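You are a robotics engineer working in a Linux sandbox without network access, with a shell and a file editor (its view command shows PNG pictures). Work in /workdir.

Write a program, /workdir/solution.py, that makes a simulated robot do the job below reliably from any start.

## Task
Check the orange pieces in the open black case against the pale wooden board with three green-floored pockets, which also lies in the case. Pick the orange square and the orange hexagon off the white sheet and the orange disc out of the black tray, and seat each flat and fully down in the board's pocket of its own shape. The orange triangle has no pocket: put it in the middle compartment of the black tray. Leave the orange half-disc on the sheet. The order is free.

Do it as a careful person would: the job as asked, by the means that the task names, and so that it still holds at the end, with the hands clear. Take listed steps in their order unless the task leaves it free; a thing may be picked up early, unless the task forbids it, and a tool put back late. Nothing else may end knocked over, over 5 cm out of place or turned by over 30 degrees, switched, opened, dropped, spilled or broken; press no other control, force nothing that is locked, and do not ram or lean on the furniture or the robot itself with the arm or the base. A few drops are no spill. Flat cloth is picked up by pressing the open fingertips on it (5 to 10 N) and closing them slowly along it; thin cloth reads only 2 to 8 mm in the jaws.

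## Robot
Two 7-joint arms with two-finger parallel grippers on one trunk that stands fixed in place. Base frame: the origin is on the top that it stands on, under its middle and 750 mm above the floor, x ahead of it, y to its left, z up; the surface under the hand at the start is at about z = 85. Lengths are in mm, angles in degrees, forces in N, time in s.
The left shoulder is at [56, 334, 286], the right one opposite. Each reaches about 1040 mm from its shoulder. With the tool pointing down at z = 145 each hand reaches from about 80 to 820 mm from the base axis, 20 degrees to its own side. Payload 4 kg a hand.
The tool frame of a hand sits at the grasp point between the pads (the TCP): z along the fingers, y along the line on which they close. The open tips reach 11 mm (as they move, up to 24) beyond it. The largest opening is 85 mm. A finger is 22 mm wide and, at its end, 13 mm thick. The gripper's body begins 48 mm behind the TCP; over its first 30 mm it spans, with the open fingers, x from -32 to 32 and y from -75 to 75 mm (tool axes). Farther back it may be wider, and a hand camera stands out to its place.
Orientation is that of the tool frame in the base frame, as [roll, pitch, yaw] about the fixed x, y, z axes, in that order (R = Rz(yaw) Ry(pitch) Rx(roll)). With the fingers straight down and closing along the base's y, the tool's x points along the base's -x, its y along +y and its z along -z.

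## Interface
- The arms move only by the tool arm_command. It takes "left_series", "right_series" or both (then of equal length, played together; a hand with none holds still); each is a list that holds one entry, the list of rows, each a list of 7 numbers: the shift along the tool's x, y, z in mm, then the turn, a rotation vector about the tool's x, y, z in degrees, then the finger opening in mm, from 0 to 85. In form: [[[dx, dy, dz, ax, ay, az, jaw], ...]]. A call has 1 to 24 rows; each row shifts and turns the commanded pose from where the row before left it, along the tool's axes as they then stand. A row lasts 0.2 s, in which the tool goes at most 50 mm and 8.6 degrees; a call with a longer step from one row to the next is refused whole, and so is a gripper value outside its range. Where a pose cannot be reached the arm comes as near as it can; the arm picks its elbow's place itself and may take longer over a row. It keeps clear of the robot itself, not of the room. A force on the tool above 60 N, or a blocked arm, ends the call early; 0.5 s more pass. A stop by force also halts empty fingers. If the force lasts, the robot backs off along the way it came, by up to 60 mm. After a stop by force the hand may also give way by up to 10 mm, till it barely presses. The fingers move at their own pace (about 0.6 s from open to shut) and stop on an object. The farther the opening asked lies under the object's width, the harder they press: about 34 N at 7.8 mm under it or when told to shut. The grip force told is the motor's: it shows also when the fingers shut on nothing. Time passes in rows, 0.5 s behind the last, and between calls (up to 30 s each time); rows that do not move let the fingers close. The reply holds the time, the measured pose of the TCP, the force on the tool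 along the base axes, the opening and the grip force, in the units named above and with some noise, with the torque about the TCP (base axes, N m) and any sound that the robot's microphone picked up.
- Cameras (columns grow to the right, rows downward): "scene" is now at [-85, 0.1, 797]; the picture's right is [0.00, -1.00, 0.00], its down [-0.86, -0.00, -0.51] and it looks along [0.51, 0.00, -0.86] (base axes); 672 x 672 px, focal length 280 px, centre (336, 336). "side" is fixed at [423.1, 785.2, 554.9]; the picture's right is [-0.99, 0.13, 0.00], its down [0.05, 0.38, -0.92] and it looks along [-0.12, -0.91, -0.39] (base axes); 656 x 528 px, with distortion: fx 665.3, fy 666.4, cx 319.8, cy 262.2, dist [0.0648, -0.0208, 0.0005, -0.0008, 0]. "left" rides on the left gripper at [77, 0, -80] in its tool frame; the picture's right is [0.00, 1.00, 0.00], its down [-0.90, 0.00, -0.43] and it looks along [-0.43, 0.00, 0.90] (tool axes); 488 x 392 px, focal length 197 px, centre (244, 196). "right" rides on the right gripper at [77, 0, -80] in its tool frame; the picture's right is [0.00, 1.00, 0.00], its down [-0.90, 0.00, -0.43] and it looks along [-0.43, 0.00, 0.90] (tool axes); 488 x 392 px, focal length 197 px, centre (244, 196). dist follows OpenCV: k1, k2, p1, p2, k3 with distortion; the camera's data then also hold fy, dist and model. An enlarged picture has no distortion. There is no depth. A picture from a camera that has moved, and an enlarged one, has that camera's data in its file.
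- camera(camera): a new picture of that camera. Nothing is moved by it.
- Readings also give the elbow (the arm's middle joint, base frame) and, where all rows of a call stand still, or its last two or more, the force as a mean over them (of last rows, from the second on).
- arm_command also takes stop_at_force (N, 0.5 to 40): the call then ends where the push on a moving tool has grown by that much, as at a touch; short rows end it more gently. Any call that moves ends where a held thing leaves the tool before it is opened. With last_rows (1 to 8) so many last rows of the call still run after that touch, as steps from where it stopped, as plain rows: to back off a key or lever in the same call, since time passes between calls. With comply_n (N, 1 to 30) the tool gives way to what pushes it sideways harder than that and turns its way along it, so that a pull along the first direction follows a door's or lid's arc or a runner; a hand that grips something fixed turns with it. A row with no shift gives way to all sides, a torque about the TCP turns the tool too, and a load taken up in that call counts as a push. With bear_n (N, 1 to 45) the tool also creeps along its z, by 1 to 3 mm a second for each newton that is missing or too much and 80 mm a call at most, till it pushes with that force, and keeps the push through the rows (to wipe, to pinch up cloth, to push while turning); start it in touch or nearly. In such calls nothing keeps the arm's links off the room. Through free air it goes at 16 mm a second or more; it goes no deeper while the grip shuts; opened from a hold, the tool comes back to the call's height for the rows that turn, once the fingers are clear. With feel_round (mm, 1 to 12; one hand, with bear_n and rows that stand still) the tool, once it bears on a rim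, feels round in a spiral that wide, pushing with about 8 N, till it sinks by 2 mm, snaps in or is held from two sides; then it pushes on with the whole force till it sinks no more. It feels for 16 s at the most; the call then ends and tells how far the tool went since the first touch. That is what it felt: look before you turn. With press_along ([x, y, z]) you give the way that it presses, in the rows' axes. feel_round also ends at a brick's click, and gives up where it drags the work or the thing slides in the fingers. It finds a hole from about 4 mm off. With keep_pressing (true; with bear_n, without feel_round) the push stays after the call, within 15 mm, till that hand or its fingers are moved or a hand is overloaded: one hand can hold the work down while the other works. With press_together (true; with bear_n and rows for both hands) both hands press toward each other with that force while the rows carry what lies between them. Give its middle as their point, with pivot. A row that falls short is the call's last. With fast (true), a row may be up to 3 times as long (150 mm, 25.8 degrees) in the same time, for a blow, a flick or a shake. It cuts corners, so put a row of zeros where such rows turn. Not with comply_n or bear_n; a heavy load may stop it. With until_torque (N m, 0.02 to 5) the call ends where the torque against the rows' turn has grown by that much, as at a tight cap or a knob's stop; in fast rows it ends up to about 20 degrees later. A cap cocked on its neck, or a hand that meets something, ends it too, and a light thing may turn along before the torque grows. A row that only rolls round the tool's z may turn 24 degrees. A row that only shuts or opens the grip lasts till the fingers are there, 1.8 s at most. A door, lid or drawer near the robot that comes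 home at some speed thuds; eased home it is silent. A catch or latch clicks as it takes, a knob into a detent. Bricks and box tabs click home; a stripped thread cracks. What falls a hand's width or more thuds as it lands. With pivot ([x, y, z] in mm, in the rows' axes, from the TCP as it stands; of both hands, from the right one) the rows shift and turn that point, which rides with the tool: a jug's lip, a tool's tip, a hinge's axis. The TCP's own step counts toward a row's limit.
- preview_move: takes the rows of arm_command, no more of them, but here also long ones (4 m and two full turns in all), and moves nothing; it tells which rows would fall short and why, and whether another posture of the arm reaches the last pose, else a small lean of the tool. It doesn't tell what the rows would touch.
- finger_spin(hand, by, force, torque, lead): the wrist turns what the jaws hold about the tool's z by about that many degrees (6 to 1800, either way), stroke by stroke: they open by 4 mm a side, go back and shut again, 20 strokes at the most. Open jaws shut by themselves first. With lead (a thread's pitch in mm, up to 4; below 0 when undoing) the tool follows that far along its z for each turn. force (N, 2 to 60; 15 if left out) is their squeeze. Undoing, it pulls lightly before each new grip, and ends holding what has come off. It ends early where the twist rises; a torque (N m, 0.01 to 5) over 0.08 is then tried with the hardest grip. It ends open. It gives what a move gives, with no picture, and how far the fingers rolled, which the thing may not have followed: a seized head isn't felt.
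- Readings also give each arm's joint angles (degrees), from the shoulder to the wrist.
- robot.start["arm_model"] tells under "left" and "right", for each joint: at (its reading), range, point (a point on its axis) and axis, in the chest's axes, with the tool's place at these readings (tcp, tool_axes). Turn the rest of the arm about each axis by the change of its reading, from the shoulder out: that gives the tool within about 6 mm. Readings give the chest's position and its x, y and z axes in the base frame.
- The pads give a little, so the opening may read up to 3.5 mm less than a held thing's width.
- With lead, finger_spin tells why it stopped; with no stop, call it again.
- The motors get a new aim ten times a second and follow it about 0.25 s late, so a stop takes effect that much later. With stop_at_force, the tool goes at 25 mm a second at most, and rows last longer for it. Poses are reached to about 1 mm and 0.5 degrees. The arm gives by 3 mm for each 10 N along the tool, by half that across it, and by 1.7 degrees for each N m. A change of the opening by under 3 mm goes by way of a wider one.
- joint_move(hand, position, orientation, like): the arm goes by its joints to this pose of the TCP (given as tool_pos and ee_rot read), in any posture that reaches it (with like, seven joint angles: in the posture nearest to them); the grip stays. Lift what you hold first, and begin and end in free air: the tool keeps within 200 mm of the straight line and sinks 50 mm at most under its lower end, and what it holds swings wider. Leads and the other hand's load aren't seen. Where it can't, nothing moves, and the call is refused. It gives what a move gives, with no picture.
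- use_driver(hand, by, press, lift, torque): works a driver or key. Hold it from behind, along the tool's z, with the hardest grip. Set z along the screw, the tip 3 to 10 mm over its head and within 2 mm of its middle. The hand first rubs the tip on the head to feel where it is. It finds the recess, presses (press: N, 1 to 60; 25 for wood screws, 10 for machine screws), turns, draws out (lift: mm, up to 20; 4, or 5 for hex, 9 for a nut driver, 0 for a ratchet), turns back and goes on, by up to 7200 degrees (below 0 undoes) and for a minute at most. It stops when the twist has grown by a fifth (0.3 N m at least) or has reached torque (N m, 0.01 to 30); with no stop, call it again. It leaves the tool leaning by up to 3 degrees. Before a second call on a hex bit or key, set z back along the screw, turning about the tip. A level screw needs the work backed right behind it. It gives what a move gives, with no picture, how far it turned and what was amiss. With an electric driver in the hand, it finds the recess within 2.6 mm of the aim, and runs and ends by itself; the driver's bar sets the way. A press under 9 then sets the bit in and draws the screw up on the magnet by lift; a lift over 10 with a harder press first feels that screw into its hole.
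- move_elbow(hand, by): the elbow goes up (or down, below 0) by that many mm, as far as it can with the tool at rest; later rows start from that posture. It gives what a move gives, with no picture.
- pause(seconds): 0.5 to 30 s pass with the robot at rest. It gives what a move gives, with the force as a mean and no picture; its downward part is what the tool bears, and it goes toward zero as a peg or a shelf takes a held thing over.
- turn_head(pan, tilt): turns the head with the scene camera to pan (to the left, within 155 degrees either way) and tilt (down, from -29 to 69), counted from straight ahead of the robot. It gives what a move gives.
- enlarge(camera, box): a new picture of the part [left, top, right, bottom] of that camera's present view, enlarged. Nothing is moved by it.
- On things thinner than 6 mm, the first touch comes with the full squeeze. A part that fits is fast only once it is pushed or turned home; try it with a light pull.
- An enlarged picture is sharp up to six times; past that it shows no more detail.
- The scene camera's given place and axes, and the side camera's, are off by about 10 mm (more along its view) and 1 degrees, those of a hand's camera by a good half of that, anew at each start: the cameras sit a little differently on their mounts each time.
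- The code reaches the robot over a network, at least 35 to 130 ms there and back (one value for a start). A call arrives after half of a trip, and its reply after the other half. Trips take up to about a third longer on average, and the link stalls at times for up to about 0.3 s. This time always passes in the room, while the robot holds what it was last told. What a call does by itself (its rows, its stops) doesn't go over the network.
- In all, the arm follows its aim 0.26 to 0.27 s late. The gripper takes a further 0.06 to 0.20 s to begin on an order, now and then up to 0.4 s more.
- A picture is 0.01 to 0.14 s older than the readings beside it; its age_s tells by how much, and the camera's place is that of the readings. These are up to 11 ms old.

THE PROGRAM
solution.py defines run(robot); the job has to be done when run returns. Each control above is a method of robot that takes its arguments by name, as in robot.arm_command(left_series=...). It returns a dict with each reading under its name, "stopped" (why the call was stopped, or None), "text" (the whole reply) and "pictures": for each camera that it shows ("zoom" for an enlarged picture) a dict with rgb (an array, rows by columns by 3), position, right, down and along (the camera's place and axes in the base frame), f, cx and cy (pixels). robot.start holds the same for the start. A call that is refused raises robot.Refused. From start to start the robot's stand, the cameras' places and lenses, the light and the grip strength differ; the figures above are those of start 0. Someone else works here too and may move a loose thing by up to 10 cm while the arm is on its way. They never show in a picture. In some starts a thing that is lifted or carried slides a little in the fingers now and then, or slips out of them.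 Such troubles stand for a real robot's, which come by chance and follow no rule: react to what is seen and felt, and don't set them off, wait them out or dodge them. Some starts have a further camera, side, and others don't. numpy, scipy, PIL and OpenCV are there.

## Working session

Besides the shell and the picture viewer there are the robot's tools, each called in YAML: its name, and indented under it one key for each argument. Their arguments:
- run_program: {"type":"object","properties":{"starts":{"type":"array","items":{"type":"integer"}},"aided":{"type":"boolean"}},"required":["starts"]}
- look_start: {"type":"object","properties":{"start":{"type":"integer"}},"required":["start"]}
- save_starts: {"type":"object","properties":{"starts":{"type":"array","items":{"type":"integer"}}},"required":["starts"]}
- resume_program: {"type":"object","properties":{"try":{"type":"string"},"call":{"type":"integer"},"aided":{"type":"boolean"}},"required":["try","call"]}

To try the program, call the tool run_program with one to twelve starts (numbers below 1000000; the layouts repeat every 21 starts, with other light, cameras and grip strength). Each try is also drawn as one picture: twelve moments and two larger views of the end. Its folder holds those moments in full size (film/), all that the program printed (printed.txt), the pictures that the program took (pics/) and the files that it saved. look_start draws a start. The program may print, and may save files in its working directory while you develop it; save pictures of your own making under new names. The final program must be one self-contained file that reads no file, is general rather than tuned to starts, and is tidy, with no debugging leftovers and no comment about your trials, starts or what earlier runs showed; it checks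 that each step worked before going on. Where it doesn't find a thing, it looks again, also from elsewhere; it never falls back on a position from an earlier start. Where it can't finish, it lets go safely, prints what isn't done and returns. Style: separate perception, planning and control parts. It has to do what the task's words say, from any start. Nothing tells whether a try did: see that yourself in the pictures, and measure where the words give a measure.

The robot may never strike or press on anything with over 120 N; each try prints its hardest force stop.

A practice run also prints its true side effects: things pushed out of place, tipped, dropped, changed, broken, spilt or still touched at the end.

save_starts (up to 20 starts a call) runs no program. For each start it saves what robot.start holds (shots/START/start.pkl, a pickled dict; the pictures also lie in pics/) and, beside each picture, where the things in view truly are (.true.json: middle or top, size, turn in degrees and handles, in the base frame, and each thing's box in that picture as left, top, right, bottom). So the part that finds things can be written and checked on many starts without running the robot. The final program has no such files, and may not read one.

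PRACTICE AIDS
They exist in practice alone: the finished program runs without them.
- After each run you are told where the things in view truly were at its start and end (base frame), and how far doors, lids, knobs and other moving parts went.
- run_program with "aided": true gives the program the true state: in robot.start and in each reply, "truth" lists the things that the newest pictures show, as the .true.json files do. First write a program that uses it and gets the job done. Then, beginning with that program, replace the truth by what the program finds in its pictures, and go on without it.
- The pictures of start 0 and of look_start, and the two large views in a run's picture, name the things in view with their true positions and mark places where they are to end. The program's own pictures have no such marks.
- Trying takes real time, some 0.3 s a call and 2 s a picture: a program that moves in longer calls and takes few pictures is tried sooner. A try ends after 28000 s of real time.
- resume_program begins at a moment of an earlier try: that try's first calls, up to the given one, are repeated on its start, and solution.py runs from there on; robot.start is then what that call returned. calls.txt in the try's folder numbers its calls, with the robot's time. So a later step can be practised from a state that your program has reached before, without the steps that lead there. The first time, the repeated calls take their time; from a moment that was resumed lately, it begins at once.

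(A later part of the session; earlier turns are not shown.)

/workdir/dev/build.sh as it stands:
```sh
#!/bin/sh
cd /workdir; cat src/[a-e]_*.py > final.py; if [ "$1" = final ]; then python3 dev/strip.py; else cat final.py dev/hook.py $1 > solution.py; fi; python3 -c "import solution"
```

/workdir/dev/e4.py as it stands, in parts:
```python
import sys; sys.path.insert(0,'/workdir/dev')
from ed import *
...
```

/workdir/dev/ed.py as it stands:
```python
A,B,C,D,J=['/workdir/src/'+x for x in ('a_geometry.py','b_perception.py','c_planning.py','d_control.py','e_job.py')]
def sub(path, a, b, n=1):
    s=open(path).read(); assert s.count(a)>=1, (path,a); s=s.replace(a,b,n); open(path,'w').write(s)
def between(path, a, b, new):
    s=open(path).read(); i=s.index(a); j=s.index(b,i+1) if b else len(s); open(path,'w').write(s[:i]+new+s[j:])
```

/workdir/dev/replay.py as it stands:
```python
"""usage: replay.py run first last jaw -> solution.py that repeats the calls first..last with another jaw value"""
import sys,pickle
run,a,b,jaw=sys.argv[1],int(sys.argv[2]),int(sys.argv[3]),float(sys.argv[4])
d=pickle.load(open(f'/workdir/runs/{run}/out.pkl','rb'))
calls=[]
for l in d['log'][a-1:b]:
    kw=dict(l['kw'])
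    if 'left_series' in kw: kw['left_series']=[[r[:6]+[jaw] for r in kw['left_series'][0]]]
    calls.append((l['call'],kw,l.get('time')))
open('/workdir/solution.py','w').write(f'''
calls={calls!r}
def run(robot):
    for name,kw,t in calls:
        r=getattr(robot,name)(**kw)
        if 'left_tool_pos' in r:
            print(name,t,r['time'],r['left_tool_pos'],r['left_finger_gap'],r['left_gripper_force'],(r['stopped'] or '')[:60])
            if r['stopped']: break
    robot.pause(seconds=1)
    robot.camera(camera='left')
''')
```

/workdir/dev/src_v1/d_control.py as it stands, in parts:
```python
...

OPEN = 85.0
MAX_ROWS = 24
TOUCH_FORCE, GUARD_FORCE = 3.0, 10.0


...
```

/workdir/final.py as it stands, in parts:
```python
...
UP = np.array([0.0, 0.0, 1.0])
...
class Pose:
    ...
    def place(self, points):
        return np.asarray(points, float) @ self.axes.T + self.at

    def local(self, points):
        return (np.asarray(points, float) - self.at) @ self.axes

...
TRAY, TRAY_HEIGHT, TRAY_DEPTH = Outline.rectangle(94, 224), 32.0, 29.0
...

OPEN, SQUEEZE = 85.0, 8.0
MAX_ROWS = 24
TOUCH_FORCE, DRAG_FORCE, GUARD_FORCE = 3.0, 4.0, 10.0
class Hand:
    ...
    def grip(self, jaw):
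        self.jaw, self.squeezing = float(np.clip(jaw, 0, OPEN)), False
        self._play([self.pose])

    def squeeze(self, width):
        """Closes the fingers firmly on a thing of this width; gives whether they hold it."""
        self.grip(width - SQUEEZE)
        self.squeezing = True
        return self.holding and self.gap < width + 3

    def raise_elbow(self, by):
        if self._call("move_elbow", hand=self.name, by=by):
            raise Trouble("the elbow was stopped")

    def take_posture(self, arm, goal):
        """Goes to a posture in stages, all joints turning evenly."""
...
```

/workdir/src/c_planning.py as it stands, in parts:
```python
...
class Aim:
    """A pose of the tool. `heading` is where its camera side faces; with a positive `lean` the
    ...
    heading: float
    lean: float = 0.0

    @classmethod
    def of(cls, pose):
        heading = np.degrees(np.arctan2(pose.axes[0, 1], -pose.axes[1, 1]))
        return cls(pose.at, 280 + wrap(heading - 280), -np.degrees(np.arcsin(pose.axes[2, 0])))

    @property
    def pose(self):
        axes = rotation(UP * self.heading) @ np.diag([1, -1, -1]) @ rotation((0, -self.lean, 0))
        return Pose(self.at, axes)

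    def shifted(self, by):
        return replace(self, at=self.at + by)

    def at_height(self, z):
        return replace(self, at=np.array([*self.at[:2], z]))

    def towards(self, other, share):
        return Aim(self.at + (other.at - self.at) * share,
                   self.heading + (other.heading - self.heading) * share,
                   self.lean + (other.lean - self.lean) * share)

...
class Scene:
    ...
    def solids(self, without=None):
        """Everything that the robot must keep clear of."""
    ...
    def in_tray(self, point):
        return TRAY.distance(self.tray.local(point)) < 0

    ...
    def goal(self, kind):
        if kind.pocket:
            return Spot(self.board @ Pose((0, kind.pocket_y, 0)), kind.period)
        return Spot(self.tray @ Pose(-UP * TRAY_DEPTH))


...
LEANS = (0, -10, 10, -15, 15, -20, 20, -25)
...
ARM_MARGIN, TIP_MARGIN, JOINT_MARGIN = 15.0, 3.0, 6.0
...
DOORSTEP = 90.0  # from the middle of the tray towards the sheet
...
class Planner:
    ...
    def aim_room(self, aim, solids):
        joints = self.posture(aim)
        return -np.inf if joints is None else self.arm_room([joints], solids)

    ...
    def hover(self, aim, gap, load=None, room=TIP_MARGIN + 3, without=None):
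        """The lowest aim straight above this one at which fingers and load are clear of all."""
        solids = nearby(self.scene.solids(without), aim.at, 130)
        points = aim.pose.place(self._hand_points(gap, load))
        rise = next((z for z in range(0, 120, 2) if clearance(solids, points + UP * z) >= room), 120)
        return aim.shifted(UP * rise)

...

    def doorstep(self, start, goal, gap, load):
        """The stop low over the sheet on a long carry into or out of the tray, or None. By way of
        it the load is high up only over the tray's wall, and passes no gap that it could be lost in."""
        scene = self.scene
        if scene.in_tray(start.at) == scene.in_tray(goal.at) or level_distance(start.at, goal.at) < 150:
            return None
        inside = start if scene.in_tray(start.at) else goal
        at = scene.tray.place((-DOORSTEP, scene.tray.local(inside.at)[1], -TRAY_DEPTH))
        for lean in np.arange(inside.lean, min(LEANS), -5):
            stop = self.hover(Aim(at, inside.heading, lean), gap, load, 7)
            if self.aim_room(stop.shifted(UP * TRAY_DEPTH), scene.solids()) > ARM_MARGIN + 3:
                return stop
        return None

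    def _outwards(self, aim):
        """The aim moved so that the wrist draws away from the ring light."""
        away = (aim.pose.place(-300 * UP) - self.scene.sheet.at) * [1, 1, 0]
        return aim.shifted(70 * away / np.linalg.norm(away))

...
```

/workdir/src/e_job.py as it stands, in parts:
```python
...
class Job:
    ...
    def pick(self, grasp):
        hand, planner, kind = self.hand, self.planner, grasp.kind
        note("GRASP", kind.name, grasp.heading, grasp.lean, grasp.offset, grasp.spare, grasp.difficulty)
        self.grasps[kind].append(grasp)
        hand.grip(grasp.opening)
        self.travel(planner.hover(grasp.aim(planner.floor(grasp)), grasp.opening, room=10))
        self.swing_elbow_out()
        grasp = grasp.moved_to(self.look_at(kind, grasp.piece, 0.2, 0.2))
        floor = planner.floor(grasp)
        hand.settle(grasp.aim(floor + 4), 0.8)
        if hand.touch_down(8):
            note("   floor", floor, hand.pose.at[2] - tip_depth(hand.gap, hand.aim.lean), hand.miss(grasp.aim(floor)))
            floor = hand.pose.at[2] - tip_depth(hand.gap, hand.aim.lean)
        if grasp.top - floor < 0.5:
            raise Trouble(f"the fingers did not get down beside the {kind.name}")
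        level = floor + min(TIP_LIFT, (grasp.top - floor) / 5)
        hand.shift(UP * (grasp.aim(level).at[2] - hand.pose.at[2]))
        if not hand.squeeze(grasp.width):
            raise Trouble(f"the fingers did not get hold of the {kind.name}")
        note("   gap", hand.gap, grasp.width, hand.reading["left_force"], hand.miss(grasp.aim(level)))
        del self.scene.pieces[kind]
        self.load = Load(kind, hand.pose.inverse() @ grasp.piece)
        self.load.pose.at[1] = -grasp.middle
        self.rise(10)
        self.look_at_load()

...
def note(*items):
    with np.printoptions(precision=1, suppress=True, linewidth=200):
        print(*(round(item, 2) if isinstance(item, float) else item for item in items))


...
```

```bash
cd /workdir && ls -la runs/020_start44 runs/020_start44/film runs/020_start44/pics | head -50
```

```text
runs/020_start44:
total 1156
drwxr-xr-x  4 agent agent    4096 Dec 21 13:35 .
drwxr-xr-x 84 agent agent    4096 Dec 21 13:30 ..
-rw-r--r--  1 agent agent    2987 Jan  1  1970 calls.txt
drwxr-xr-x  2 agent agent    4096 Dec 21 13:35 film
-rw-r--r--  1 agent agent 1151678 Jan  1  1970 film.png
drwxr-xr-x  2 agent agent    4096 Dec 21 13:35 pics
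-rw-r--r--  1 agent agent     224 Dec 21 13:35 printed.txt
-rw-r--r--  1 agent agent    2645 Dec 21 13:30 solution.py

runs/020_start44/film:
total 2260
drwxr-xr-x 2 agent agent   4096 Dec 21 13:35 .
drwxr-xr-x 4 agent agent   4096 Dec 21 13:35 ..
-rw-r--r-- 1 agent agent 200026 Jan  1  1970 00_0s.png
-rw-r--r-- 1 agent agent 189505 Jan  1  1970 01_16s.png
-rw-r--r-- 1 agent agent 188636 Jan  1  1970 02_32s.png
-rw-r--r-- 1 agent agent 188505 Jan  1  1970 03_49s.png
-rw-r--r-- 1 agent agent 187781 Jan  1  1970 04_70s.png
-rw-r--r-- 1 agent agent 189325 Jan  1  1970 05_88s.png
-rw-r--r-- 1 agent agent 187574 Jan  1  1970 06_100s.png
-rw-r--r-- 1 agent agent 188874 Jan  1  1970 07_120s.png
-rw-r--r-- 1 agent agent 187725 Jan  1  1970 08_143s.png
-rw-r--r-- 1 agent agent 188378 Jan  1  1970 09_172s.png
-rw-r--r-- 1 agent agent 185907 Jan  1  1970 10_191s.png
-rw-r--r-- 1 agent agent 196644 Jan  1  1970 11_226s.png

runs/020_start44/pics:
total 468
drwxr-xr-x 2 agent agent   4096 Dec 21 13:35 .
drwxr-xr-x 4 agent agent   4096 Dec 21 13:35 ..
-rw-r--r-- 1 agent agent    192 Jan  1  1970 166_zoom.json
-rw-r--r-- 1 agent agent 213034 Jan  1  1970 166_zoom.png
-rw-r--r-- 1 agent agent    193 Jan  1  1970 169_left.json
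-rw-r--r-- 1 agent agent 242179 Jan  1  1970 169_left.png
```

View /workdir/runs/020_start44/film.png

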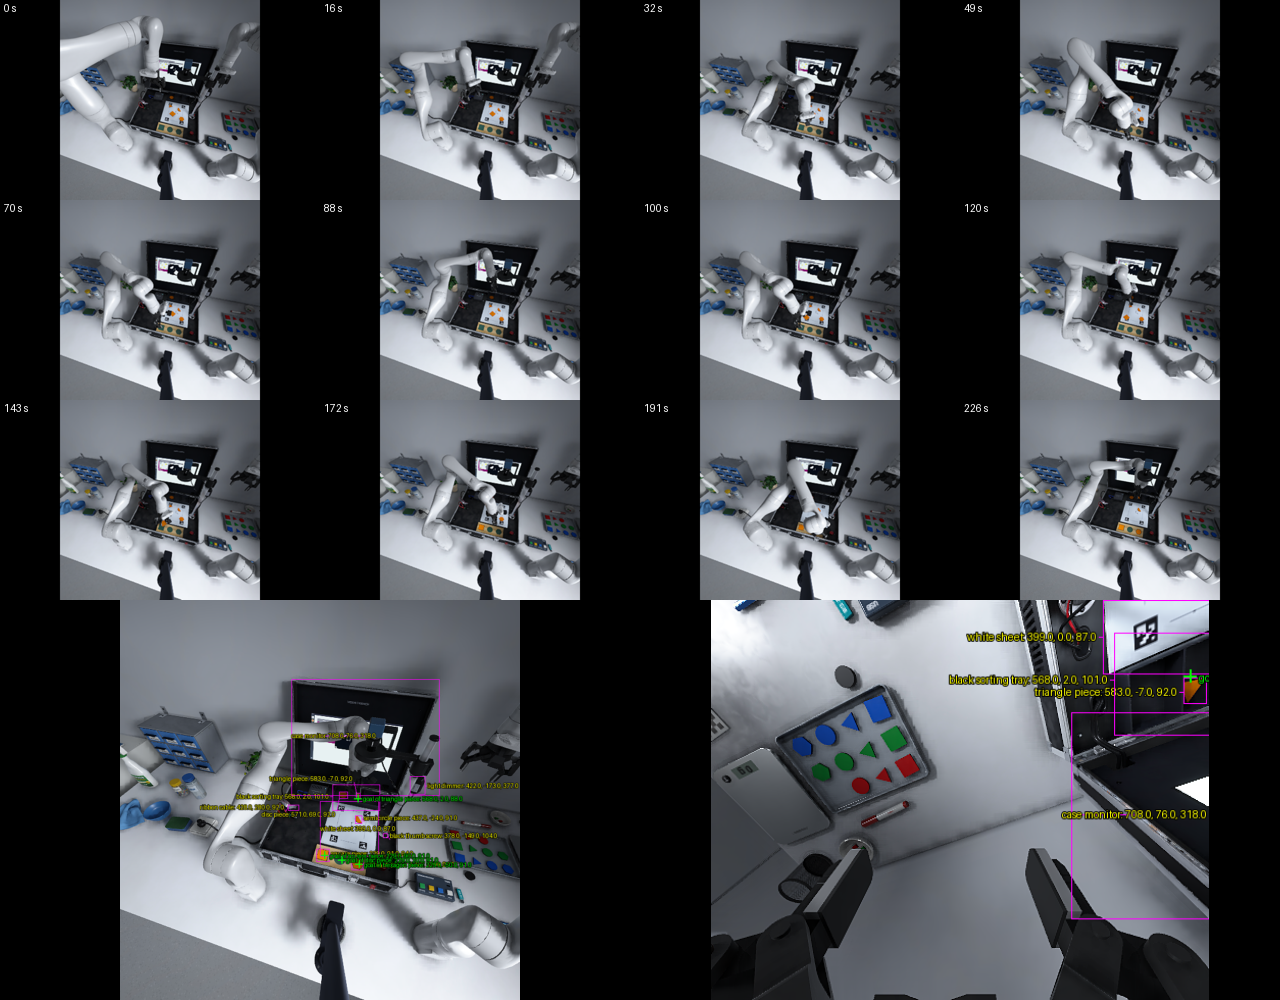

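```bash
cd /workdir && python3 dev/replay.py 018_start53 148 151 29.7
```

```text
(no output)
```

resume_program:
  try: "018_start53"
  call: 147

```text
start 53: the program ran to its end; ended at 268 s after 6 calls; force stops 0; side effects: none; picture: runs/021_start53/film.png
truly, at the start (base frame, mm): triangle piece middle [460.0, 55.0, 91.0], turned -90.0 degrees; sorting tray middle compartment top [568.0, 2.0, 88.0], turned -90.0 degrees; square piece middle [381.0, 25.0, 91.0], turned -123.0 degrees; shape board square pocket top [229.0, 90.0, 91.0], turned -90.0 degrees; disc piece middle [571.0, 69.0, 92.0], turned -90.0 degrees; shape board disc pocket top [229.0, 20.0, 91.0], turned -90.0 degrees; hexagon piece middle [349.0, -60.0, 91.0], turned -90.0 degrees; shape board hexagon pocket top [229.0, -50.0, 91.0], turned -90.0 degrees; light dimmer middle [422.0, -173.0, 377.0], turned to 0.0 degrees (shut 0.0, open 50.0); focus ring middle [400.0, 0.0, 526.0], turned to 0.0 degrees (shut -60.0, open 60.0); black thumb screw middle [378.0, -149.0, 104.0], turned to -0.0 degrees (shut 0.0, open 180.0); ribbon cable middle [421.0, 336.0, 119.0], turned to 0.0 degrees (shut -70.0, open 70.0); ribbon cable middle [428.0, 280.0, 92.0], turned to 0.0 degrees (shut -70.0, open 70.0); black supply lead middle [390.0, 326.0, 111.0]; barrel plug middle [374.0, 272.0, 91.0], turned -93.0 degrees; ribbon cable middle [436.0, 326.0, 107.0], turned to -0.0 degrees (shut -70.0, open 70.0)
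truly, at the end (base frame, mm): triangle piece middle [481.0, 40.0, 91.0], turned -83.0 degrees; sorting tray middle compartment top [571.0, 1.0, 88.0], turned -91.0 degrees; square piece middle [290.0, 65.0, 94.0], turned -165.0 degrees; shape board square pocket top [229.0, 90.0, 91.0], turned -90.0 degrees; disc piece middle [575.0, 68.0, 92.0], turned -91.0 degrees; shape board disc pocket top [229.0, 20.0, 91.0], turned -90.0 degrees; hexagon piece middle [229.0, -49.0, 94.0], turned -90.0 degrees; shape board hexagon pocket top [229.0, -50.0, 91.0], turned -90.0 degrees; black sorting tray middle [571.0, 1.0, 101.0], turned -90.0 degrees; semicircle piece middle [443.0, -28.0, 91.0], turned 37.0 degrees; white sheet middle [405.0, -4.0, 87.0], turned -90.0 degrees; light dimmer middle [422.0, -173.0, 377.0], turned to 0.0 degrees (shut 0.0, open 50.0); black thumb screw middle [378.0, -149.0, 104.0], turned to -0.0 degrees (shut 0.0, open 180.0); ribbon cable middle [428.0, 280.0, 92.0], turned to 0.0 degrees (shut -70.0, open 70.0); barrel plug middle [374.0, 272.0, 91.0], turned -93.0 degrees; wooden shape board middle [229.0, 20.0, 90.0], turned -90.0 degrees
truly, parts that move: light dimmer turns from 0 (shut) to 50 (open) degrees: 0 at the start, 0 to 0 on the way, 0 at the end; focus ring turns from -60 (shut) to 60 (open) degrees: 0 at the start, 0 to 0 on the way, 0 at the end; black thumb screw turns from 0 (shut) to 180 (open) degrees: -0 at the start, -0 to -0 on the way, -0 at the end; ribbon cable turns from -70 (shut) to 70 (open) degrees: 0 at the start, 0 to 0 on the way, 0 at the end; ribbon cable turns from -70 (shut) to 70 (open) degrees: 0 at the start, 0 to 0 on the way, 0 at the end; ribbon cable turns from -70 (shut) to 70 (open) degrees: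 -0 at the start, -0 to -0 on the way, -0 at the end; carrying handle turns from 0 (shut) to 90 (open) degrees: -0 at the start, -0 to -0 on the way, -0 at the end; left latch lever turns from 0 (shut) to 110 (open) degrees: -0 at the start, -0 to -0 on the way, -0 at the end
arm_command 262.8 262.4 [461.8, 61.2, 114.3] 31.5 4.4 
arm_command 264.5 264.0 [460.9, 61.7, 125.2] 31.5 3.6 
arm_command 267.4 266.1 [493.0, 43.9, 150.6] 29.3 0.1 stopped in row 7 (left hand): the held thing left the tool;
```

```bash
cd /workdir && python3 dev/replay.py 018_start53 148 151 28.2
```

```text
(no output)
```

resume_program:
  try: "018_start53"
  call: 147

```text
start 53: the program ran to its end; ended at 269 s after 6 calls; force stops 0; side effects: orange triangle is still touched; picture: runs/022_start53/film.png
truly, at the start (base frame, mm): triangle piece middle [460.0, 55.0, 91.0], turned -90.0 degrees; sorting tray middle compartment top [568.0, 2.0, 88.0], turned -90.0 degrees; square piece middle [381.0, 25.0, 91.0], turned -123.0 degrees; shape board square pocket top [229.0, 90.0, 91.0], turned -90.0 degrees; disc piece middle [571.0, 69.0, 92.0], turned -90.0 degrees; shape board disc pocket top [229.0, 20.0, 91.0], turned -90.0 degrees; hexagon piece middle [349.0, -60.0, 91.0], turned -90.0 degrees; shape board hexagon pocket top [229.0, -50.0, 91.0], turned -90.0 degrees; light dimmer middle [422.0, -173.0, 377.0], turned to 0.0 degrees (shut 0.0, open 50.0); focus ring middle [400.0, 0.0, 526.0], turned to 0.0 degrees (shut -60.0, open 60.0); black thumb screw middle [378.0, -149.0, 104.0], turned to -0.0 degrees (shut 0.0, open 180.0); ribbon cable middle [421.0, 336.0, 119.0], turned to 0.0 degrees (shut -70.0, open 70.0); ribbon cable middle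 [428.0, 280.0, 92.0], turned to 0.0 degrees (shut -70.0, open 70.0); black supply lead middle [390.0, 326.0, 111.0]; barrel plug middle [374.0, 272.0, 91.0], turned -93.0 degrees; ribbon cable middle [436.0, 326.0, 107.0], turned to -0.0 degrees (shut -70.0, open 70.0)
truly, at the end (base frame, mm): triangle piece middle [570.0, -6.0, 118.0], turned -90.0 degrees; sorting tray middle compartment top [571.0, 1.0, 88.0], turned -91.0 degrees; square piece middle [290.0, 65.0, 94.0], turned -165.0 degrees; shape board square pocket top [229.0, 90.0, 91.0], turned -90.0 degrees; disc piece middle [575.0, 68.0, 92.0], turned -91.0 degrees; shape board disc pocket top [229.0, 20.0, 91.0], turned -90.0 degrees; hexagon piece middle [229.0, -49.0, 94.0], turned -90.0 degrees; shape board hexagon pocket top [229.0, -50.0, 91.0], turned -90.0 degrees; black sorting tray middle [571.0, 1.0, 101.0], turned -90.0 degrees; semicircle piece middle [443.0, -28.0, 91.0], turned 37.0 degrees; white sheet middle [405.0, -4.0, 87.0], turned -90.0 degrees; dimmer knob middle [439.0, -177.0, 377.0], turned to 180.0 degrees (shut 0.0, open 270.0); light dimmer middle [422.0, -173.0, 377.0], turned to 0.0 degrees (shut 0.0, open 50.0); case monitor middle [708.0, 76.0, 318.0], turned to -0.0 degrees (shut 0.0, open 24.0); black thumb screw middle [378.0, -149.0, 104.0], turned to -0.0 degrees (shut 0.0, open 180.0); ribbon cable middle [428.0, 280.0, 92.0], turned to 0.0 degrees (shut -70.0, open 70.0)
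truly, parts that move: light dimmer turns from 0 (shut) to 50 (open) degrees: 0 at the start, 0 to 0 on the way, 0 at the end; focus ring turns from -60 (shut) to 60 (open) degrees: 0 at the start, 0 to 0 on the way, 0 at the end; black thumb screw turns from 0 (shut) to 180 (open) degrees: -0 at the start, -0 to -0 on the way, -0 at the end; ribbon cable turns from -70 (shut) to 70 (open) degrees: 0 at the start, 0 to 0 on the way, 0 at the end; ribbon cable turns from -70 (shut) to 70 (open) degrees: 0 at the start, 0 to 0 on the way, 0 at the end; ribbon cable turns from -70 (shut) to 70 (open) degrees: -0 at the start, -0 to -0 on the way, -0 at the end; dimmer knob turns from 0 (shut) to 270 (open) degrees: 180 at the start, 180 to 180 on the way, 180 at the end; ribbon cable turns from -70 (shut) to 70 (open) degrees: 0 at the start, 0 to 0 on the way, 0 at the end
arm_command 262.8 262.4 [461.8, 61.2, 114.2] 31.9 8.2 
arm_command 264.5 264.0 [461.8, 61.5, 125.1] 31.9 7.5 
arm_command 267.4 267.6 [567.7, 4.8, 141.6] 31.9 8.1
```

```bash
cd /workdir && cp -r src dev/src_v4 && grep -n "SQUEEZE\|holding\|squeezing" src/*.py | cut -c1-140 && cat > dev/e6.py <<'E'
import sys; sys.path.insert(0,'/workdir/dev')
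from ed import *
between(C,'    def doorstep(','    def _outwards(','''    def doorstep(self, start, goal, gap, load):
        """The stop low over the sheet on a carry into or out of the tray, or None. By way of it
        the load is high up only over the tray's wall, and passes no gap that it could be lost in."""
        scene = self.scene
        if scene.in_tray(start.at) == scene.in_tray(goal.at):
            return None
        inner, outer = (start, goal) if scene.in_tray(start.at) else (goal, start)
        inner_y, outer_y = scene.tray.local([inner.at, outer.at])[:, 1]
        at = scene.tray.place((-DOORSTEP, np.clip(outer_y, inner_y, inner_y + 30), -TRAY_DEPTH))
        for lean in np.arange(inner.lean, min(LEANS) - 3, -5):
            stop = self.hover(Aim(at, inner.heading, lean), gap, load, 7)
            if self.aim_room(stop.shifted(UP * TRAY_DEPTH), scene.solids()) > ARM_MARGIN + 3:
                return stop
        return None

''')
sub(D,'''OPEN, SQUEEZE = 85.0, 8.0
''','''OPEN = 85.0
SQUEEZES = (2.0, 3.5, 6.5)  # by how much the opening asked for lies under a piece's width
HOLD_FORCE = 1.2
''')
sub(D,'''    @property
    def holding(self):
        return self.gap > self.jaw + 3
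''','''    @property
    def grip_force(self):
        return self.reading[f"{self.name}_gripper_force"]

    @property
    def holding(self):
        return self.squeezing and self.grip_force > HOLD_FORCE
''')
between(D,'    def squeeze(','    def raise_elbow(','''    def squeeze(self, width):
        """Closes the fingers on a thing of this width; gives whether they hold it. They press
        no harder than they have to, as a hard pinch flings a light piece if it slips."""
        for squeeze in SQUEEZES:
            self.grip(width - squeeze)
            self.squeezing = True
            if self.grip_force > 2.5 * HOLD_FORCE:
                return self.gap < width + 3
        return False

''')
sub(J,'''note("   gap", hand.gap, grasp.width,''','''note("   gap", hand.gap, grasp.width, hand.jaw, hand.grip_force,''')
E
python3 dev/e6.py && sh dev/build.sh && python3 dev/t33.py | head -22
```

```text
src/d_control.py:7:OPEN, SQUEEZE = 85.0, 8.0
src/d_control.py:20:        self.squeezing = False
src/d_control.py:40:    def holding(self):
src/d_control.py:107:        self.jaw, self.squeezing = float(np.clip(jaw, 0, OPEN)), False
src/d_control.py:112:        self.grip(width - SQUEEZE)
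src/d_control.py:113:        self.squeezing = True
src/d_control.py:114:        return self.holding and self.gap < width + 3
src/e_job.py:220:        if not self.hand.holding:
src/e_job.py:328:        if self.hand.holding:
src/e_job.py:351:            if self.load and self.hand.holding:
src/e_job.py:354:            if self.hand.squeezing:
disc start [169.0, 69.0, 59.0] (270, 0)
     23 [([169.0, 69.0, 58.0], 270, 0), ([78.0, 69.0, 58.0], 270, -10), ([78.0, 69.0, 34.0], 270, -10)]
     17 [([78.0, 69.0, 34.0], 270, -10), ([-49.0, 45.0, 34.0], 270, -10), ([-49.0, 45.0, 41.0], 270, -10)]
     20 [([-175.0, 20.0, 48.0], 270, -10)]
     55 [([-174.0, 21.0, 47.0], 240, -5)]
     56 [([-172.0, 22.0, 38.0], 210, 0)]
   t 0.8
triangle start [56.0, 64.0, 36.0] (240, -10)
     46 [([78.0, 36.0, 36.0], 240, -15)]
     26 [([78.0, 36.0, 60.0], 240, -15), ([164.0, 6.0, 60.0], 240, -10), ([164.0, 6.0, 32.0], 240, -10)]
   t 0.5
triangle start [-15.0, 22.0, 38.0] (280, -20)
     45 [([78.0, 22.0, 36.0], 300, -25)]
     29 [([78.0, 22.0, 60.0], 300, -25), ([172.0, 6.0, 60.0], 300, -20), ([172.0, 6.0, 52.0], 300, -20)]
   t 0.5
disc start [169.0, 69.0, 59.0] (270, 0)
     23 [([169.0, 69.0, 58.0], 270, 0), ([78.0, 69.0, 58.0], 270, -10), ([78.0, 69.0, 34.0], 270, -10)]
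     17 [([78.0, 69.0, 34.0], 270, -10), ([-49.0, 45.0, 34.0], 270, -10), ([-49.0, 45.0, 41.0], 270, -10)]
     20 [([-175.0, 20.0, 48.0], 270, -10)]
     57 [([-174.0, 19.0, 43.0], 300, -5)]
     42 [([-172.0, 18.0, 38.0], 330, 0)]
   t 1.0
```

run_program:
  starts: [61,62,63,64,65,66,67,68,69,70,71,72]

```text
start 61: the program ran to its end; ended at 407 s after 245 calls; force stops 0; side effects: none; picture: runs/023_start61/film.png
truly, at the start (base frame, mm): triangle piece middle [460.0, 55.0, 91.0], turned -90.0 degrees; sorting tray middle compartment top [568.0, 2.0, 88.0], turned -90.0 degrees; square piece middle [381.0, 25.0, 91.0], turned -123.0 degrees; shape board square pocket top [229.0, 90.0, 91.0], turned -90.0 degrees; disc piece middle [571.0, 69.0, 92.0], turned -90.0 degrees; shape board disc pocket top [229.0, 20.0, 91.0], turned -90.0 degrees; hexagon piece middle [349.0, -60.0, 91.0], turned -90.0 degrees; shape board hexagon pocket top [229.0, -50.0, 91.0], turned -90.0 degrees; dimmer knob middle [439.0, -177.0, 377.0], turned to 180.0 degrees (shut 0.0, open 270.0); light dimmer middle [422.0, -173.0, 377.0], turned to 0.0 degrees (shut 0.0, open 50.0); ribbon cable middle [421.0, 336.0, 119.0], turned to 0.0 degrees (shut -70.0, open 70.0); focus ring middle [400.0, 0.0, 526.0], turned to 0.0 degrees (shut -60.0, open 60.0); ribbon cable middle [436.0, 326.0, 107.0], turned to -0.0 degrees (shut -70.0, open 70.0); ribbon cable middle [450.0, 371.0, 121.0], turned to 0.0 degrees (shut -70.0, open 70.0); black supply lead middle [390.0, 326.0, 111.0]; ribbon cable middle [428.0, 280.0, 92.0], turned to 0.0 degrees (shut -70.0, open 70.0)
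truly, at the end (base frame, mm): triangle piece middle [572.0, -4.0, 92.0], turned -59.0 degrees; sorting tray middle compartment top [568.0, 2.0, 88.0], turned -90.0 degrees; square piece middle [227.0, 89.0, 94.0], turned -179.0 degrees; shape board square pocket top [229.0, 90.0, 91.0], turned -90.0 degrees; disc piece middle [229.0, 19.0, 94.0], turned -18.0 degrees; shape board disc pocket top [229.0, 20.0, 91.0], turned -90.0 degrees; hexagon piece middle [228.0, -49.0, 94.0], turned -90.0 degrees; shape board hexagon pocket top [229.0, -50.0, 91.0], turned -90.0 degrees; barrel plug middle [374.0, 272.0, 91.0], turned -93.0 degrees; ribbon cable middle [428.0, 280.0, 92.0], turned to 0.0 degrees (shut -70.0, open 70.0); black supply lead middle [390.0, 326.0, 111.0]; red supply lead middle [385.0, 327.0, 109.0]; ribbon cable middle [421.0, 336.0, 119.0], turned to 0.0 degrees (shut -70.0, open 70.0); ribbon cable middle [436.0, 326.0, 107.0], turned to -0.0 degrees (shut -70.0, open 70.0); ribbon cable middle [450.0, 371.0, 121.0], turned to 0.0 degrees (shut -70.0, open 70.0); light dimmer middle [422.0, -173.0, 377.0], turned to 0.0 degrees (shut 0.0, open 50.0)
truly, parts that move: dimmer knob turns from 0 (shut) to 270 (open) degrees: 180 at the start, 180 to 180 on the way, 180 at the end; light dimmer turns from 0 (shut) to 50 (open) degrees: 0 at the start, 0 to 0 on the way, 0 at the end; ribbon cable turns from -70 (shut) to 70 (open) degrees: 0 at the start, 0 to 0 on the way, 0 at the end; focus ring turns from -60 (shut) to 60 (open) degrees: 0 at the start, 0 to 0 on the way, 0 at the end; ribbon cable turns from -70 (shut) to 70 (open) degrees: -0 at the start, -0 to -0 on the way, -0 at the end; ribbon cable turns from -70 (shut) to 70 (open)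 degrees: 0 at the start, 0 to 0 on the way, 0 at the end; ribbon cable turns from -70 (shut) to 70 (open) degrees: 0 at the start, 0 to 0 on the way, 0 at the end; right latch lever turns from 0 (shut) to 110 (open) degrees: -0 at the start, -0 to -0 on the way, -0 at the end
Looking again: the left arm was stopped: stopped in row 14 (left hand): the held thing left the tool; the commanded pose is now the measured one.
Looking again: the left arm was stopped: stopped in row 8 (left hand): the held thing left the tool; the commanded pose is now the measured one.
Looking again: the disc did not settle in its place.
Done: all four pieces are in place, and the half-disc is on the sheet.
cpu 49 time 406.9 calls 245 pics 63

start 62: the program ran to its end; ended at 257 s after 163 calls; force stops 0; side effects: none; picture: runs/023_start62/film.png
truly, at the start (base frame, mm): triangle piece middle [459.0, 55.0, 91.0], turned -90.0 degrees; sorting tray middle compartment top [568.0, 2.0, 88.0], turned -90.0 degrees; square piece middle [381.0, 25.0, 91.0], turned -123.0 degrees; shape board square pocket top [229.0, 90.0, 91.0], turned -90.0 degrees; disc piece middle [571.0, 69.0, 92.0], turned -90.0 degrees; shape board disc pocket top [229.0, 20.0, 91.0], turned -90.0 degrees; hexagon piece middle [349.0, -60.0, 91.0], turned -90.0 degrees; shape board hexagon pocket top [229.0, -50.0, 91.0], turned -90.0 degrees; dimmer knob middle [439.0, -177.0, 377.0], turned to 180.0 degrees (shut 0.0, open 270.0); light dimmer middle [422.0, -173.0, 377.0], turned to 0.0 degrees (shut 0.0, open 50.0); focus ring middle [400.0, 0.0, 526.0], turned to 0.0 degrees (shut -60.0, open 60.0); black thumb screw middle [378.0, -149.0, 104.0], turned to -0.0 degrees (shut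 0.0, open 180.0); ribbon cable middle [428.0, 280.0, 92.0], turned to 0.0 degrees (shut -70.0, open 70.0); ribbon cable middle [421.0, 336.0, 119.0], turned to 0.0 degrees (shut -70.0, open 70.0); barrel plug middle [374.0, 272.0, 91.0], turned -93.0 degrees; black supply lead middle [390.0, 326.0, 111.0]
truly, at the end (base frame, mm): triangle piece middle [567.0, -2.0, 92.0], turned -89.0 degrees; sorting tray middle compartment top [568.0, 2.0, 88.0], turned -90.0 degrees; square piece middle [229.0, 91.0, 94.0], turned 179.0 degrees; shape board square pocket top [229.0, 90.0, 91.0], turned -90.0 degrees; disc piece middle [230.0, 21.0, 94.0], turned -32.0 degrees; shape board disc pocket top [229.0, 20.0, 91.0], turned -90.0 degrees; hexagon piece middle [229.0, -50.0, 94.0], turned -90.0 degrees; shape board hexagon pocket top [229.0, -50.0, 91.0], turned -90.0 degrees; barrel plug middle [374.0, 272.0, 91.0], turned -93.0 degrees; ribbon cable middle [428.0, 280.0, 92.0], turned to 0.0 degrees (shut -70.0, open 70.0); black supply lead middle [390.0, 326.0, 111.0]; red supply lead middle [385.0, 327.0, 109.0]; dimmer knob middle [439.0, -177.0, 377.0], turned to 180.0 degrees (shut 0.0, open 270.0); ribbon cable middle [421.0, 336.0, 119.0], turned to 0.0 degrees (shut -70.0, open 70.0); ribbon cable middle [435.0, 326.0, 107.0], turned to -0.0 degrees (shut -70.0, open 70.0); light dimmer middle [422.0, -173.0, 377.0], turned to 0.0 degrees (shut 0.0, open 50.0)
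truly, parts that move: dimmer knob turns from 0 (shut) to 270 (open) degrees: 180 at the start, 180 to 180 on the way, 180 at the end; light dimmer turns from 0 (shut) to 50 (open) degrees: 0 at the start, 0 to 0 on the way, 0 at the end; focus ring turns from -60 (shut) to 60 (open) degrees: 0 at the start, 0 to 0 on the way, 0 at the end; black thumb screw turns from 0 (shut) to 180 (open) degrees: -0 at the start, -0 to -0 on the way, -0 at the end; ribbon cable turns from -70 (shut) to 70 (open) degrees: 0 at the start, 0 to 0 on the way, 0 at the end; ribbon cable turns from -70 (shut) to 70 (open) degrees: 0 at the start, 0 to 0 on the way, 0 at the end; ribbon cable turns from -70 (shut) to 70 (open) degrees: -0 at the start, -0 to -0 on the way, -0 at the end; carrying handle turns from 0 (shut) to 90 (open) degrees: -0 at the start, -0 to -0 on the way, -0 at the end
Done: all four pieces are in place, and the half-disc is on the sheet.
cpu 27 time 256.9 calls 163 pics 41

start 63: the program ran to its end; ended at 267 s after 170 calls; force stops 0; side effects: none; picture: runs/023_start63/film.png
truly, at the start (base frame, mm): triangle piece middle [510.0, 55.0, 91.0], turned -90.0 degrees; sorting tray middle compartment top [618.0, 2.0, 88.0], turned -90.0 degrees; square piece middle [431.0, 25.0, 91.0], turned -123.0 degrees; shape board square pocket top [279.0, 90.0, 91.0], turned -90.0 degrees; disc piece middle [621.0, 69.0, 92.0], turned -90.0 degrees; shape board disc pocket top [279.0, 20.0, 91.0], turned -90.0 degrees; hexagon piece middle [399.0, -60.0, 91.0], turned -90.0 degrees; shape board hexagon pocket top [279.0, -50.0, 91.0], turned -90.0 degrees; light dimmer middle [472.0, -173.0, 377.0], turned to 0.0 degrees (shut 0.0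, open 50.0); dimmer knob middle [489.0, -177.0, 377.0], turned to 180.0 degrees (shut 0.0, open 270.0); focus ring middle [450.0, 0.0, 526.0], turned to 0.0 degrees (shut -60.0, open 60.0); black thumb screw middle [428.0, -149.0, 104.0], turned to -0.0 degrees (shut 0.0, open 180.0); stop button rim middle [289.0, -146.0, 104.0], turned to -0.0 degrees (shut 0.0, open 50.0); emergency stop button middle [289.0, -146.0, 104.0], slid to -0.0 (shut 0.0, open 4.0); wooden shape board middle [279.0, 20.0, 90.0], turned -90.0 degrees; white sheet middle [449.0, 0.0, 87.0], turned -90.0 degrees
truly, at the end (base frame, mm): triangle piece middle [618.0, -4.0, 92.0], turned -90.0 degrees; sorting tray middle compartment top [618.0, 2.0, 88.0], turned -90.0 degrees; square piece middle [279.0, 89.0, 94.0], turned 180.0 degrees; shape board square pocket top [279.0, 90.0, 91.0], turned -90.0 degrees; disc piece middle [280.0, 20.0, 94.0], turned -32.0 degrees; shape board disc pocket top [279.0, 20.0, 91.0], turned -90.0 degrees; hexagon piece middle [280.0, -51.0, 94.0], turned -91.0 degrees; shape board hexagon pocket top [279.0, -50.0, 91.0], turned -90.0 degrees; barrel plug middle [424.0, 272.0, 91.0], turned -93.0 degrees; ribbon cable middle [478.0, 280.0, 92.0], turned to 0.0 degrees (shut -70.0, open 70.0); black supply lead middle [440.0, 326.0, 111.0]; red supply lead middle [435.0, 327.0, 109.0]; ribbon cable middle [471.0, 336.0, 119.0], turned to 0.0 degrees (shut -70.0, open 70.0); ribbon cable middle [486.0, 326.0, 107.0], turned to -0.0 degrees (shut -70.0, open 70.0); ribbon cable middle [500.0, 371.0, 121.0], turned to 0.0 degrees (shut -70.0, open 70.0); light dimmer middle [472.0, -173.0, 377.0], turned to 0.0 degrees (shut 0.0, open 50.0)
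truly, parts that move: light dimmer turns from 0 (shut) to 50 (open) degrees: 0 at the start, 0 to 0 on the way, 0 at the end; dimmer knob turns from 0 (shut) to 270 (open) degrees: 180 at the start, 180 to 180 on the way, 180 at the end; focus ring turns from -60 (shut) to 60 (open) degrees: 0 at the start, 0 to 0 on the way, 0 at the end; black thumb screw turns from 0 (shut) to 180 (open) degrees: -0 at the start, -0 to -0 on the way, -0 at the end; stop button rim turns from 0 (shut) to 50 (open) degrees: -0 at the start, -0 to -0 on the way, -0 at the end; emergency stop button slides from 0 (shut) to 4 (open) mm: -0 at the start, -0 to -0 on the way, -0 at the end; ribbon cable turns from -70 (shut) to 70 (open) degrees: 0 at the start, 0 to 0 on the way, 0 at the end; ribbon cable turns from -70 (shut) to 70 (open) degrees: 0 at the start, 0 to 0 on the way, 0 at the end
Done: all four pieces are in place, and the half-disc is on the sheet.
cpu 28 time 266.9 calls 170 pics 41

start 64: the program ran to its end; ended at 243 s after 150 calls; force stops 0; side effects: none; picture: runs/023_start64/film.png
truly, at the start (base frame, mm): triangle piece middle [460.0, 105.0, 91.0], turned -90.0 degrees; sorting tray middle compartment top [568.0, 52.0, 88.0], turned -90.0 degrees; square piece middle [381.0, 75.0, 91.0], turned -123.0 degrees; shape board square pocket top [229.0, 140.0, 91.0], turned -90.0 degrees; disc piece middle [571.0, 119.0, 92.0], turned -90.0 degrees; shape board disc pocket top [229.0, 70.0, 91.0], turned -90.0 degrees; hexagon piece middle [349.0, -10.0, 91.0], turned -90.0 degrees; shape board hexagon pocket top [229.0, 0.0, 91.0], turned -90.0 degrees; light dimmer middle [422.0, -123.0, 377.0], turned to 0.0 degrees (shut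 0.0, open 50.0); black sorting tray middle [568.0, 52.0, 101.0], turned -90.0 degrees; semicircle piece middle [437.0, 26.0, 91.0], turned 37.0 degrees; black thumb screw middle [378.0, -99.0, 104.0], turned to -0.0 degrees (shut 0.0, open 180.0); focus ring middle [400.0, 50.0, 526.0], turned to 0.0 degrees (shut -60.0, open 60.0); case monitor middle [708.0, 126.0, 318.0], turned to -0.0 degrees (shut 0.0, open 24.0); white sheet middle [400.0, 50.0, 87.0], turned -90.0 degrees; ribbon cable middle [428.0, 330.0, 92.0], turned to 0.0 degrees (shut -70.0, open 70.0)
truly, at the end (base frame, mm): triangle piece middle [567.0, 47.0, 92.0], turned -88.0 degrees; sorting tray middle compartment top [568.0, 52.0, 88.0], turned -90.0 degrees; square piece middle [228.0, 141.0, 94.0], turned -180.0 degrees; shape board square pocket top [229.0, 140.0, 91.0], turned -90.0 degrees; disc piece middle [230.0, 69.0, 94.0], turned -31.0 degrees; shape board disc pocket top [229.0, 70.0, 91.0], turned -90.0 degrees; hexagon piece middle [228.0, -1.0, 94.0], turned -90.0 degrees; shape board hexagon pocket top [229.0, 0.0, 91.0], turned -90.0 degrees; barrel plug middle [374.0, 322.0, 91.0], turned -93.0 degrees; ribbon cable middle [428.0, 330.0, 92.0], turned to 0.0 degrees (shut -70.0, open 70.0); black supply lead middle [390.0, 376.0, 111.0]; red supply lead middle [385.0, 377.0, 109.0]; ribbon cable middle [421.0, 386.0, 119.0], turned to 0.0 degrees (shut -70.0, open 70.0); ribbon cable middle [436.0, 376.0, 107.0], turned to -0.0 degrees (shut -70.0, open 70.0); light dimmer middle [422.0, -123.0, 377.0], turned to 0.0 degrees (shut 0.0, open 50.0); ribbon cable middle [450.0, 421.0, 121.0], turned to 0.0 degrees (shut -70.0, open 70.0)
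truly, parts that move: light dimmer turns from 0 (shut) to 50 (open) degrees: 0 at the start, 0 to 0 on the way, 0 at the end; black thumb screw turns from 0 (shut) to 180 (open) degrees: -0 at the start, -0 to -0 on the way, -0 at the end; focus ring turns from -60 (shut) to 60 (open) degrees: 0 at the start, 0 to 0 on the way, 0 at the end; case monitor turns from 0 (shut) to 24 (open) degrees: -0 at the start, -0 to -0 on the way, -0 at the end; ribbon cable turns from -70 (shut) to 70 (open) degrees: 0 at the start, 0 to 0 on the way, 0 at the end; ribbon cable turns from -70 (shut) to 70 (open) degrees: 0 at the start, 0 to 0 on the way, 0 at the end; ribbon cable turns from -70 (shut) to 70 (open) degrees: 0 at the start, 0 to 0 on the way, 0 at the end; ribbon cable turns from -70 (shut) to 70 (open) degrees: -0 at the start, -0 to -0 on the way, -0 at the end
Done: all four pieces are in place, and the half-disc is on the sheet.
cpu 27 time 243.5 calls 150 pics 41

start 65: the program ran to its end; ended at 235 s after 145 calls; force stops 0; side effects: none; picture: runs/023_start65/film.png
truly, at the start (base frame, mm): triangle piece middle [460.0, 55.0, 91.0], turned -90.0 degrees; sorting tray middle compartment top [568.0, 2.0, 88.0], turned -90.0 degrees; square piece middle [381.0, 25.0, 91.0], turned -123.0 degrees; shape board square pocket top [229.0, 90.0, 91.0], turned -90.0 degrees; disc piece middle [571.0, 69.0, 92.0], turned -90.0 degrees; shape board disc pocket top [229.0, 20.0, 91.0], turned -90.0 degrees; hexagon piece middle [349.0, -60.0, 91.0], turned -90.0 degrees; shape board hexagon pocket top [229.0, -50.0, 91.0], turned -90.0 degrees; dimmer knob middle [439.0, -177.0, 377.0], turned to 180.0 degrees (shut 0.0, open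 270.0); light dimmer middle [422.0, -173.0, 377.0], turned to 0.0 degrees (shut 0.0, open 50.0); ribbon cable middle [421.0, 336.0, 119.0], turned to 0.0 degrees (shut -70.0, open 70.0); black supply lead middle [390.0, 326.0, 111.0]; red supply lead middle [385.0, 327.0, 109.0]; barrel plug middle [374.0, 272.0, 91.0], turned -93.0 degrees; ribbon cable middle [428.0, 280.0, 92.0], turned to 0.0 degrees (shut -70.0, open 70.0); ribbon cable middle [436.0, 326.0, 107.0], turned to -0.0 degrees (shut -70.0, open 70.0)
truly, at the end (base frame, mm): triangle piece middle [567.0, -4.0, 92.0], turned -89.0 degrees; sorting tray middle compartment top [568.0, 2.0, 88.0], turned -90.0 degrees; square piece middle [229.0, 90.0, 94.0], turned 180.0 degrees; shape board square pocket top [229.0, 90.0, 91.0], turned -90.0 degrees; disc piece middle [230.0, 19.0, 94.0], turned -32.0 degrees; shape board disc pocket top [229.0, 20.0, 91.0], turned -90.0 degrees; hexagon piece middle [229.0, -50.0, 94.0], turned -91.0 degrees; shape board hexagon pocket top [229.0, -50.0, 91.0], turned -90.0 degrees; barrel plug middle [374.0, 272.0, 91.0], turned -93.0 degrees; ribbon cable middle [428.0, 280.0, 92.0], turned to 0.0 degrees (shut -70.0, open 70.0); dimmer knob middle [439.0, -177.0, 377.0], turned to 180.0 degrees (shut 0.0, open 270.0); black supply lead middle [390.0, 326.0, 111.0]; red supply lead middle [385.0, 327.0, 109.0]; ribbon cable middle [421.0, 336.0, 119.0], turned to 0.0 degrees (shut -70.0, open 70.0); light dimmer middle [422.0, -173.0, 377.0], turned to 0.0 degrees (shut 0.0, open 50.0); ribbon cable middle [436.0, 326.0, 107.0], turned to -0.0 degrees (shut -70.0, open 70.0)
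truly, parts that move: dimmer knob turns from 0 (shut) to 270 (open) degrees: 180 at the start, 180 to 180 on the way, 180 at the end; light dimmer turns from 0 (shut) to 50 (open) degrees: 0 at the start, 0 to 0 on the way, 0 at the end; ribbon cable turns from -70 (shut) to 70 (open) degrees: 0 at the start, 0 to 0 on the way, 0 at the end; ribbon cable turns from -70 (shut) to 70 (open) degrees: 0 at the start, 0 to 0 on the way, 0 at the end; ribbon cable turns from -70 (shut) to 70 (open) degrees: -0 at the start, -0 to -0 on the way, -0 at the end; carrying handle turns from 0 (shut) to 90 (open) degrees: -0 at the start, -0 to -0 on the way, -0 at the end; right latch lever turns from 0 (shut) to 110 (open) degrees: -0 at the start, -0 to -0 on the way, -0 at the end; stop button rim turns from 0 (shut) to 50 (open) degrees: -0 at the start, -0 to -0 on the way, -0 at the end
Done: all four pieces are in place, and the half-disc is on the sheet.
cpu 29 time 234.9 calls 145 pics 41

start 66: the program ran to its end; ended at 243 s after 154 calls; force stops 0; side effects: none; picture: runs/023_start66/film.png
truly, at the start (base frame, mm): triangle piece middle [510.0, 55.0, 91.0], turned -90.0 degrees; sorting tray middle compartment top [618.0, 2.0, 88.0], turned -90.0 degrees; square piece middle [431.0, 25.0, 91.0], turned -123.0 degrees; shape board square pocket top [279.0, 90.0, 91.0], turned -90.0 degrees; disc piece middle [621.0, 69.0, 92.0], turned -90.0 degrees; shape board disc pocket top [279.0, 20.0, 91.0], turned -90.0 degrees; hexagon piece middle [399.0, -60.0, 91.0], turned -90.0 degrees; shape board hexagon pocket top [279.0, -50.0, 91.0], turned -90.0 degrees; light dimmer middle [472.0, -173.0, 377.0], turned to 0.0 degrees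 (shut 0.0, open 50.0); dimmer knob middle [489.0, -177.0, 377.0], turned to 180.0 degrees (shut 0.0, open 270.0); focus ring middle [450.0, 0.0, 526.0], turned to 0.0 degrees (shut -60.0, open 60.0); black supply lead middle [440.0, 326.0, 111.0]; red supply lead middle [435.0, 327.0, 109.0]; ribbon cable middle [471.0, 336.0, 119.0], turned to 0.0 degrees (shut -70.0, open 70.0); barrel plug middle [424.0, 272.0, 91.0], turned -93.0 degrees; ribbon cable middle [486.0, 326.0, 107.0], turned to -0.0 degrees (shut -70.0, open 70.0)
truly, at the end (base frame, mm): triangle piece middle [617.0, -3.0, 92.0], turned -89.0 degrees; sorting tray middle compartment top [619.0, 2.0, 88.0], turned -90.0 degrees; square piece middle [279.0, 90.0, 94.0], turned -180.0 degrees; shape board square pocket top [279.0, 90.0, 91.0], turned -90.0 degrees; disc piece middle [279.0, 19.0, 94.0], turned -34.0 degrees; shape board disc pocket top [279.0, 20.0, 91.0], turned -90.0 degrees; hexagon piece middle [278.0, -51.0, 94.0], turned -90.0 degrees; shape board hexagon pocket top [279.0, -50.0, 91.0], turned -90.0 degrees; barrel plug middle [424.0, 272.0, 91.0], turned -93.0 degrees; ribbon cable middle [478.0, 280.0, 92.0], turned to 0.0 degrees (shut -70.0, open 70.0); black supply lead middle [440.0, 326.0, 111.0]; red supply lead middle [435.0, 327.0, 109.0]; ribbon cable middle [471.0, 336.0, 119.0], turned to 0.0 degrees (shut -70.0, open 70.0); ribbon cable middle [486.0, 326.0, 107.0], turned to -0.0 degrees (shut -70.0, open 70.0); ribbon cable middle [500.0, 371.0, 121.0], turned to 0.0 degrees (shut -70.0, open 70.0); light dimmer middle [472.0, -173.0, 377.0], turned to 0.0 degrees (shut 0.0, open 50.0)
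truly, parts that move: light dimmer turns from 0 (shut) to 50 (open) degrees: 0 at the start, 0 to 0 on the way, 0 at the end; dimmer knob turns from 0 (shut) to 270 (open) degrees: 180 at the start, 180 to 180 on the way, 180 at the end; focus ring turns from -60 (shut) to 60 (open) degrees: 0 at the start, 0 to 0 on the way, 0 at the end; ribbon cable turns from -70 (shut) to 70 (open) degrees: 0 at the start, 0 to 0 on the way, 0 at the end; ribbon cable turns from -70 (shut) to 70 (open) degrees: -0 at the start, -0 to -0 on the way, -0 at the end; ribbon cable turns from -70 (shut) to 70 (open) degrees: 0 at the start, 0 to 0 on the way, 0 at the end; ribbon cable turns from -70 (shut) to 70 (open) degrees: 0 at the start, 0 to 0 on the way, 0 at the end; carrying handle turns from 0 (shut) to 90 (open) degrees: -0 at the start, -0 to -0 on the way, -0 at the end
Done: all four pieces are in place, and the half-disc is on the sheet.
cpu 28 time 243.2 calls 154 pics 41

start 67: the program ran to its end; ended at 365 s after 218 calls; force stops 0; side effects: none; picture: runs/023_start67/film.png
truly, at the start (base frame, mm): triangle piece middle [460.0, 105.0, 91.0], turned -90.0 degrees; sorting tray middle compartment top [568.0, 52.0, 88.0], turned -90.0 degrees; square piece middle [381.0, 75.0, 91.0], turned -123.0 degrees; shape board square pocket top [229.0, 140.0, 91.0], turned -90.0 degrees; disc piece middle [571.0, 119.0, 92.0], turned -90.0 degrees; shape board disc pocket top [229.0, 70.0, 91.0], turned -90.0 degrees; hexagon piece middle [349.0, -10.0, 91.0], turned -90.0 degrees; shape board hexagon pocket top [229.0, 0.0, 91.0], turned -90.0 degrees; dimmer knob middle [439.0, -127.0, 377.0], turned to 180.0 degrees (shut 0.0, open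 270.0); light dimmer middle [422.0, -123.0, 377.0], turned to 0.0 degrees (shut 0.0, open 50.0); focus ring middle [400.0, 50.0, 526.0], turned to 0.0 degrees (shut -60.0, open 60.0); black thumb screw middle [378.0, -99.0, 104.0], turned to -0.0 degrees (shut 0.0, open 180.0); barrel plug middle [374.0, 322.0, 91.0], turned -93.0 degrees; ribbon cable middle [421.0, 386.0, 119.0], turned to 0.0 degrees (shut -70.0, open 70.0); ribbon cable middle [428.0, 330.0, 92.0], turned to 0.0 degrees (shut -70.0, open 70.0); black supply lead middle [390.0, 376.0, 111.0]
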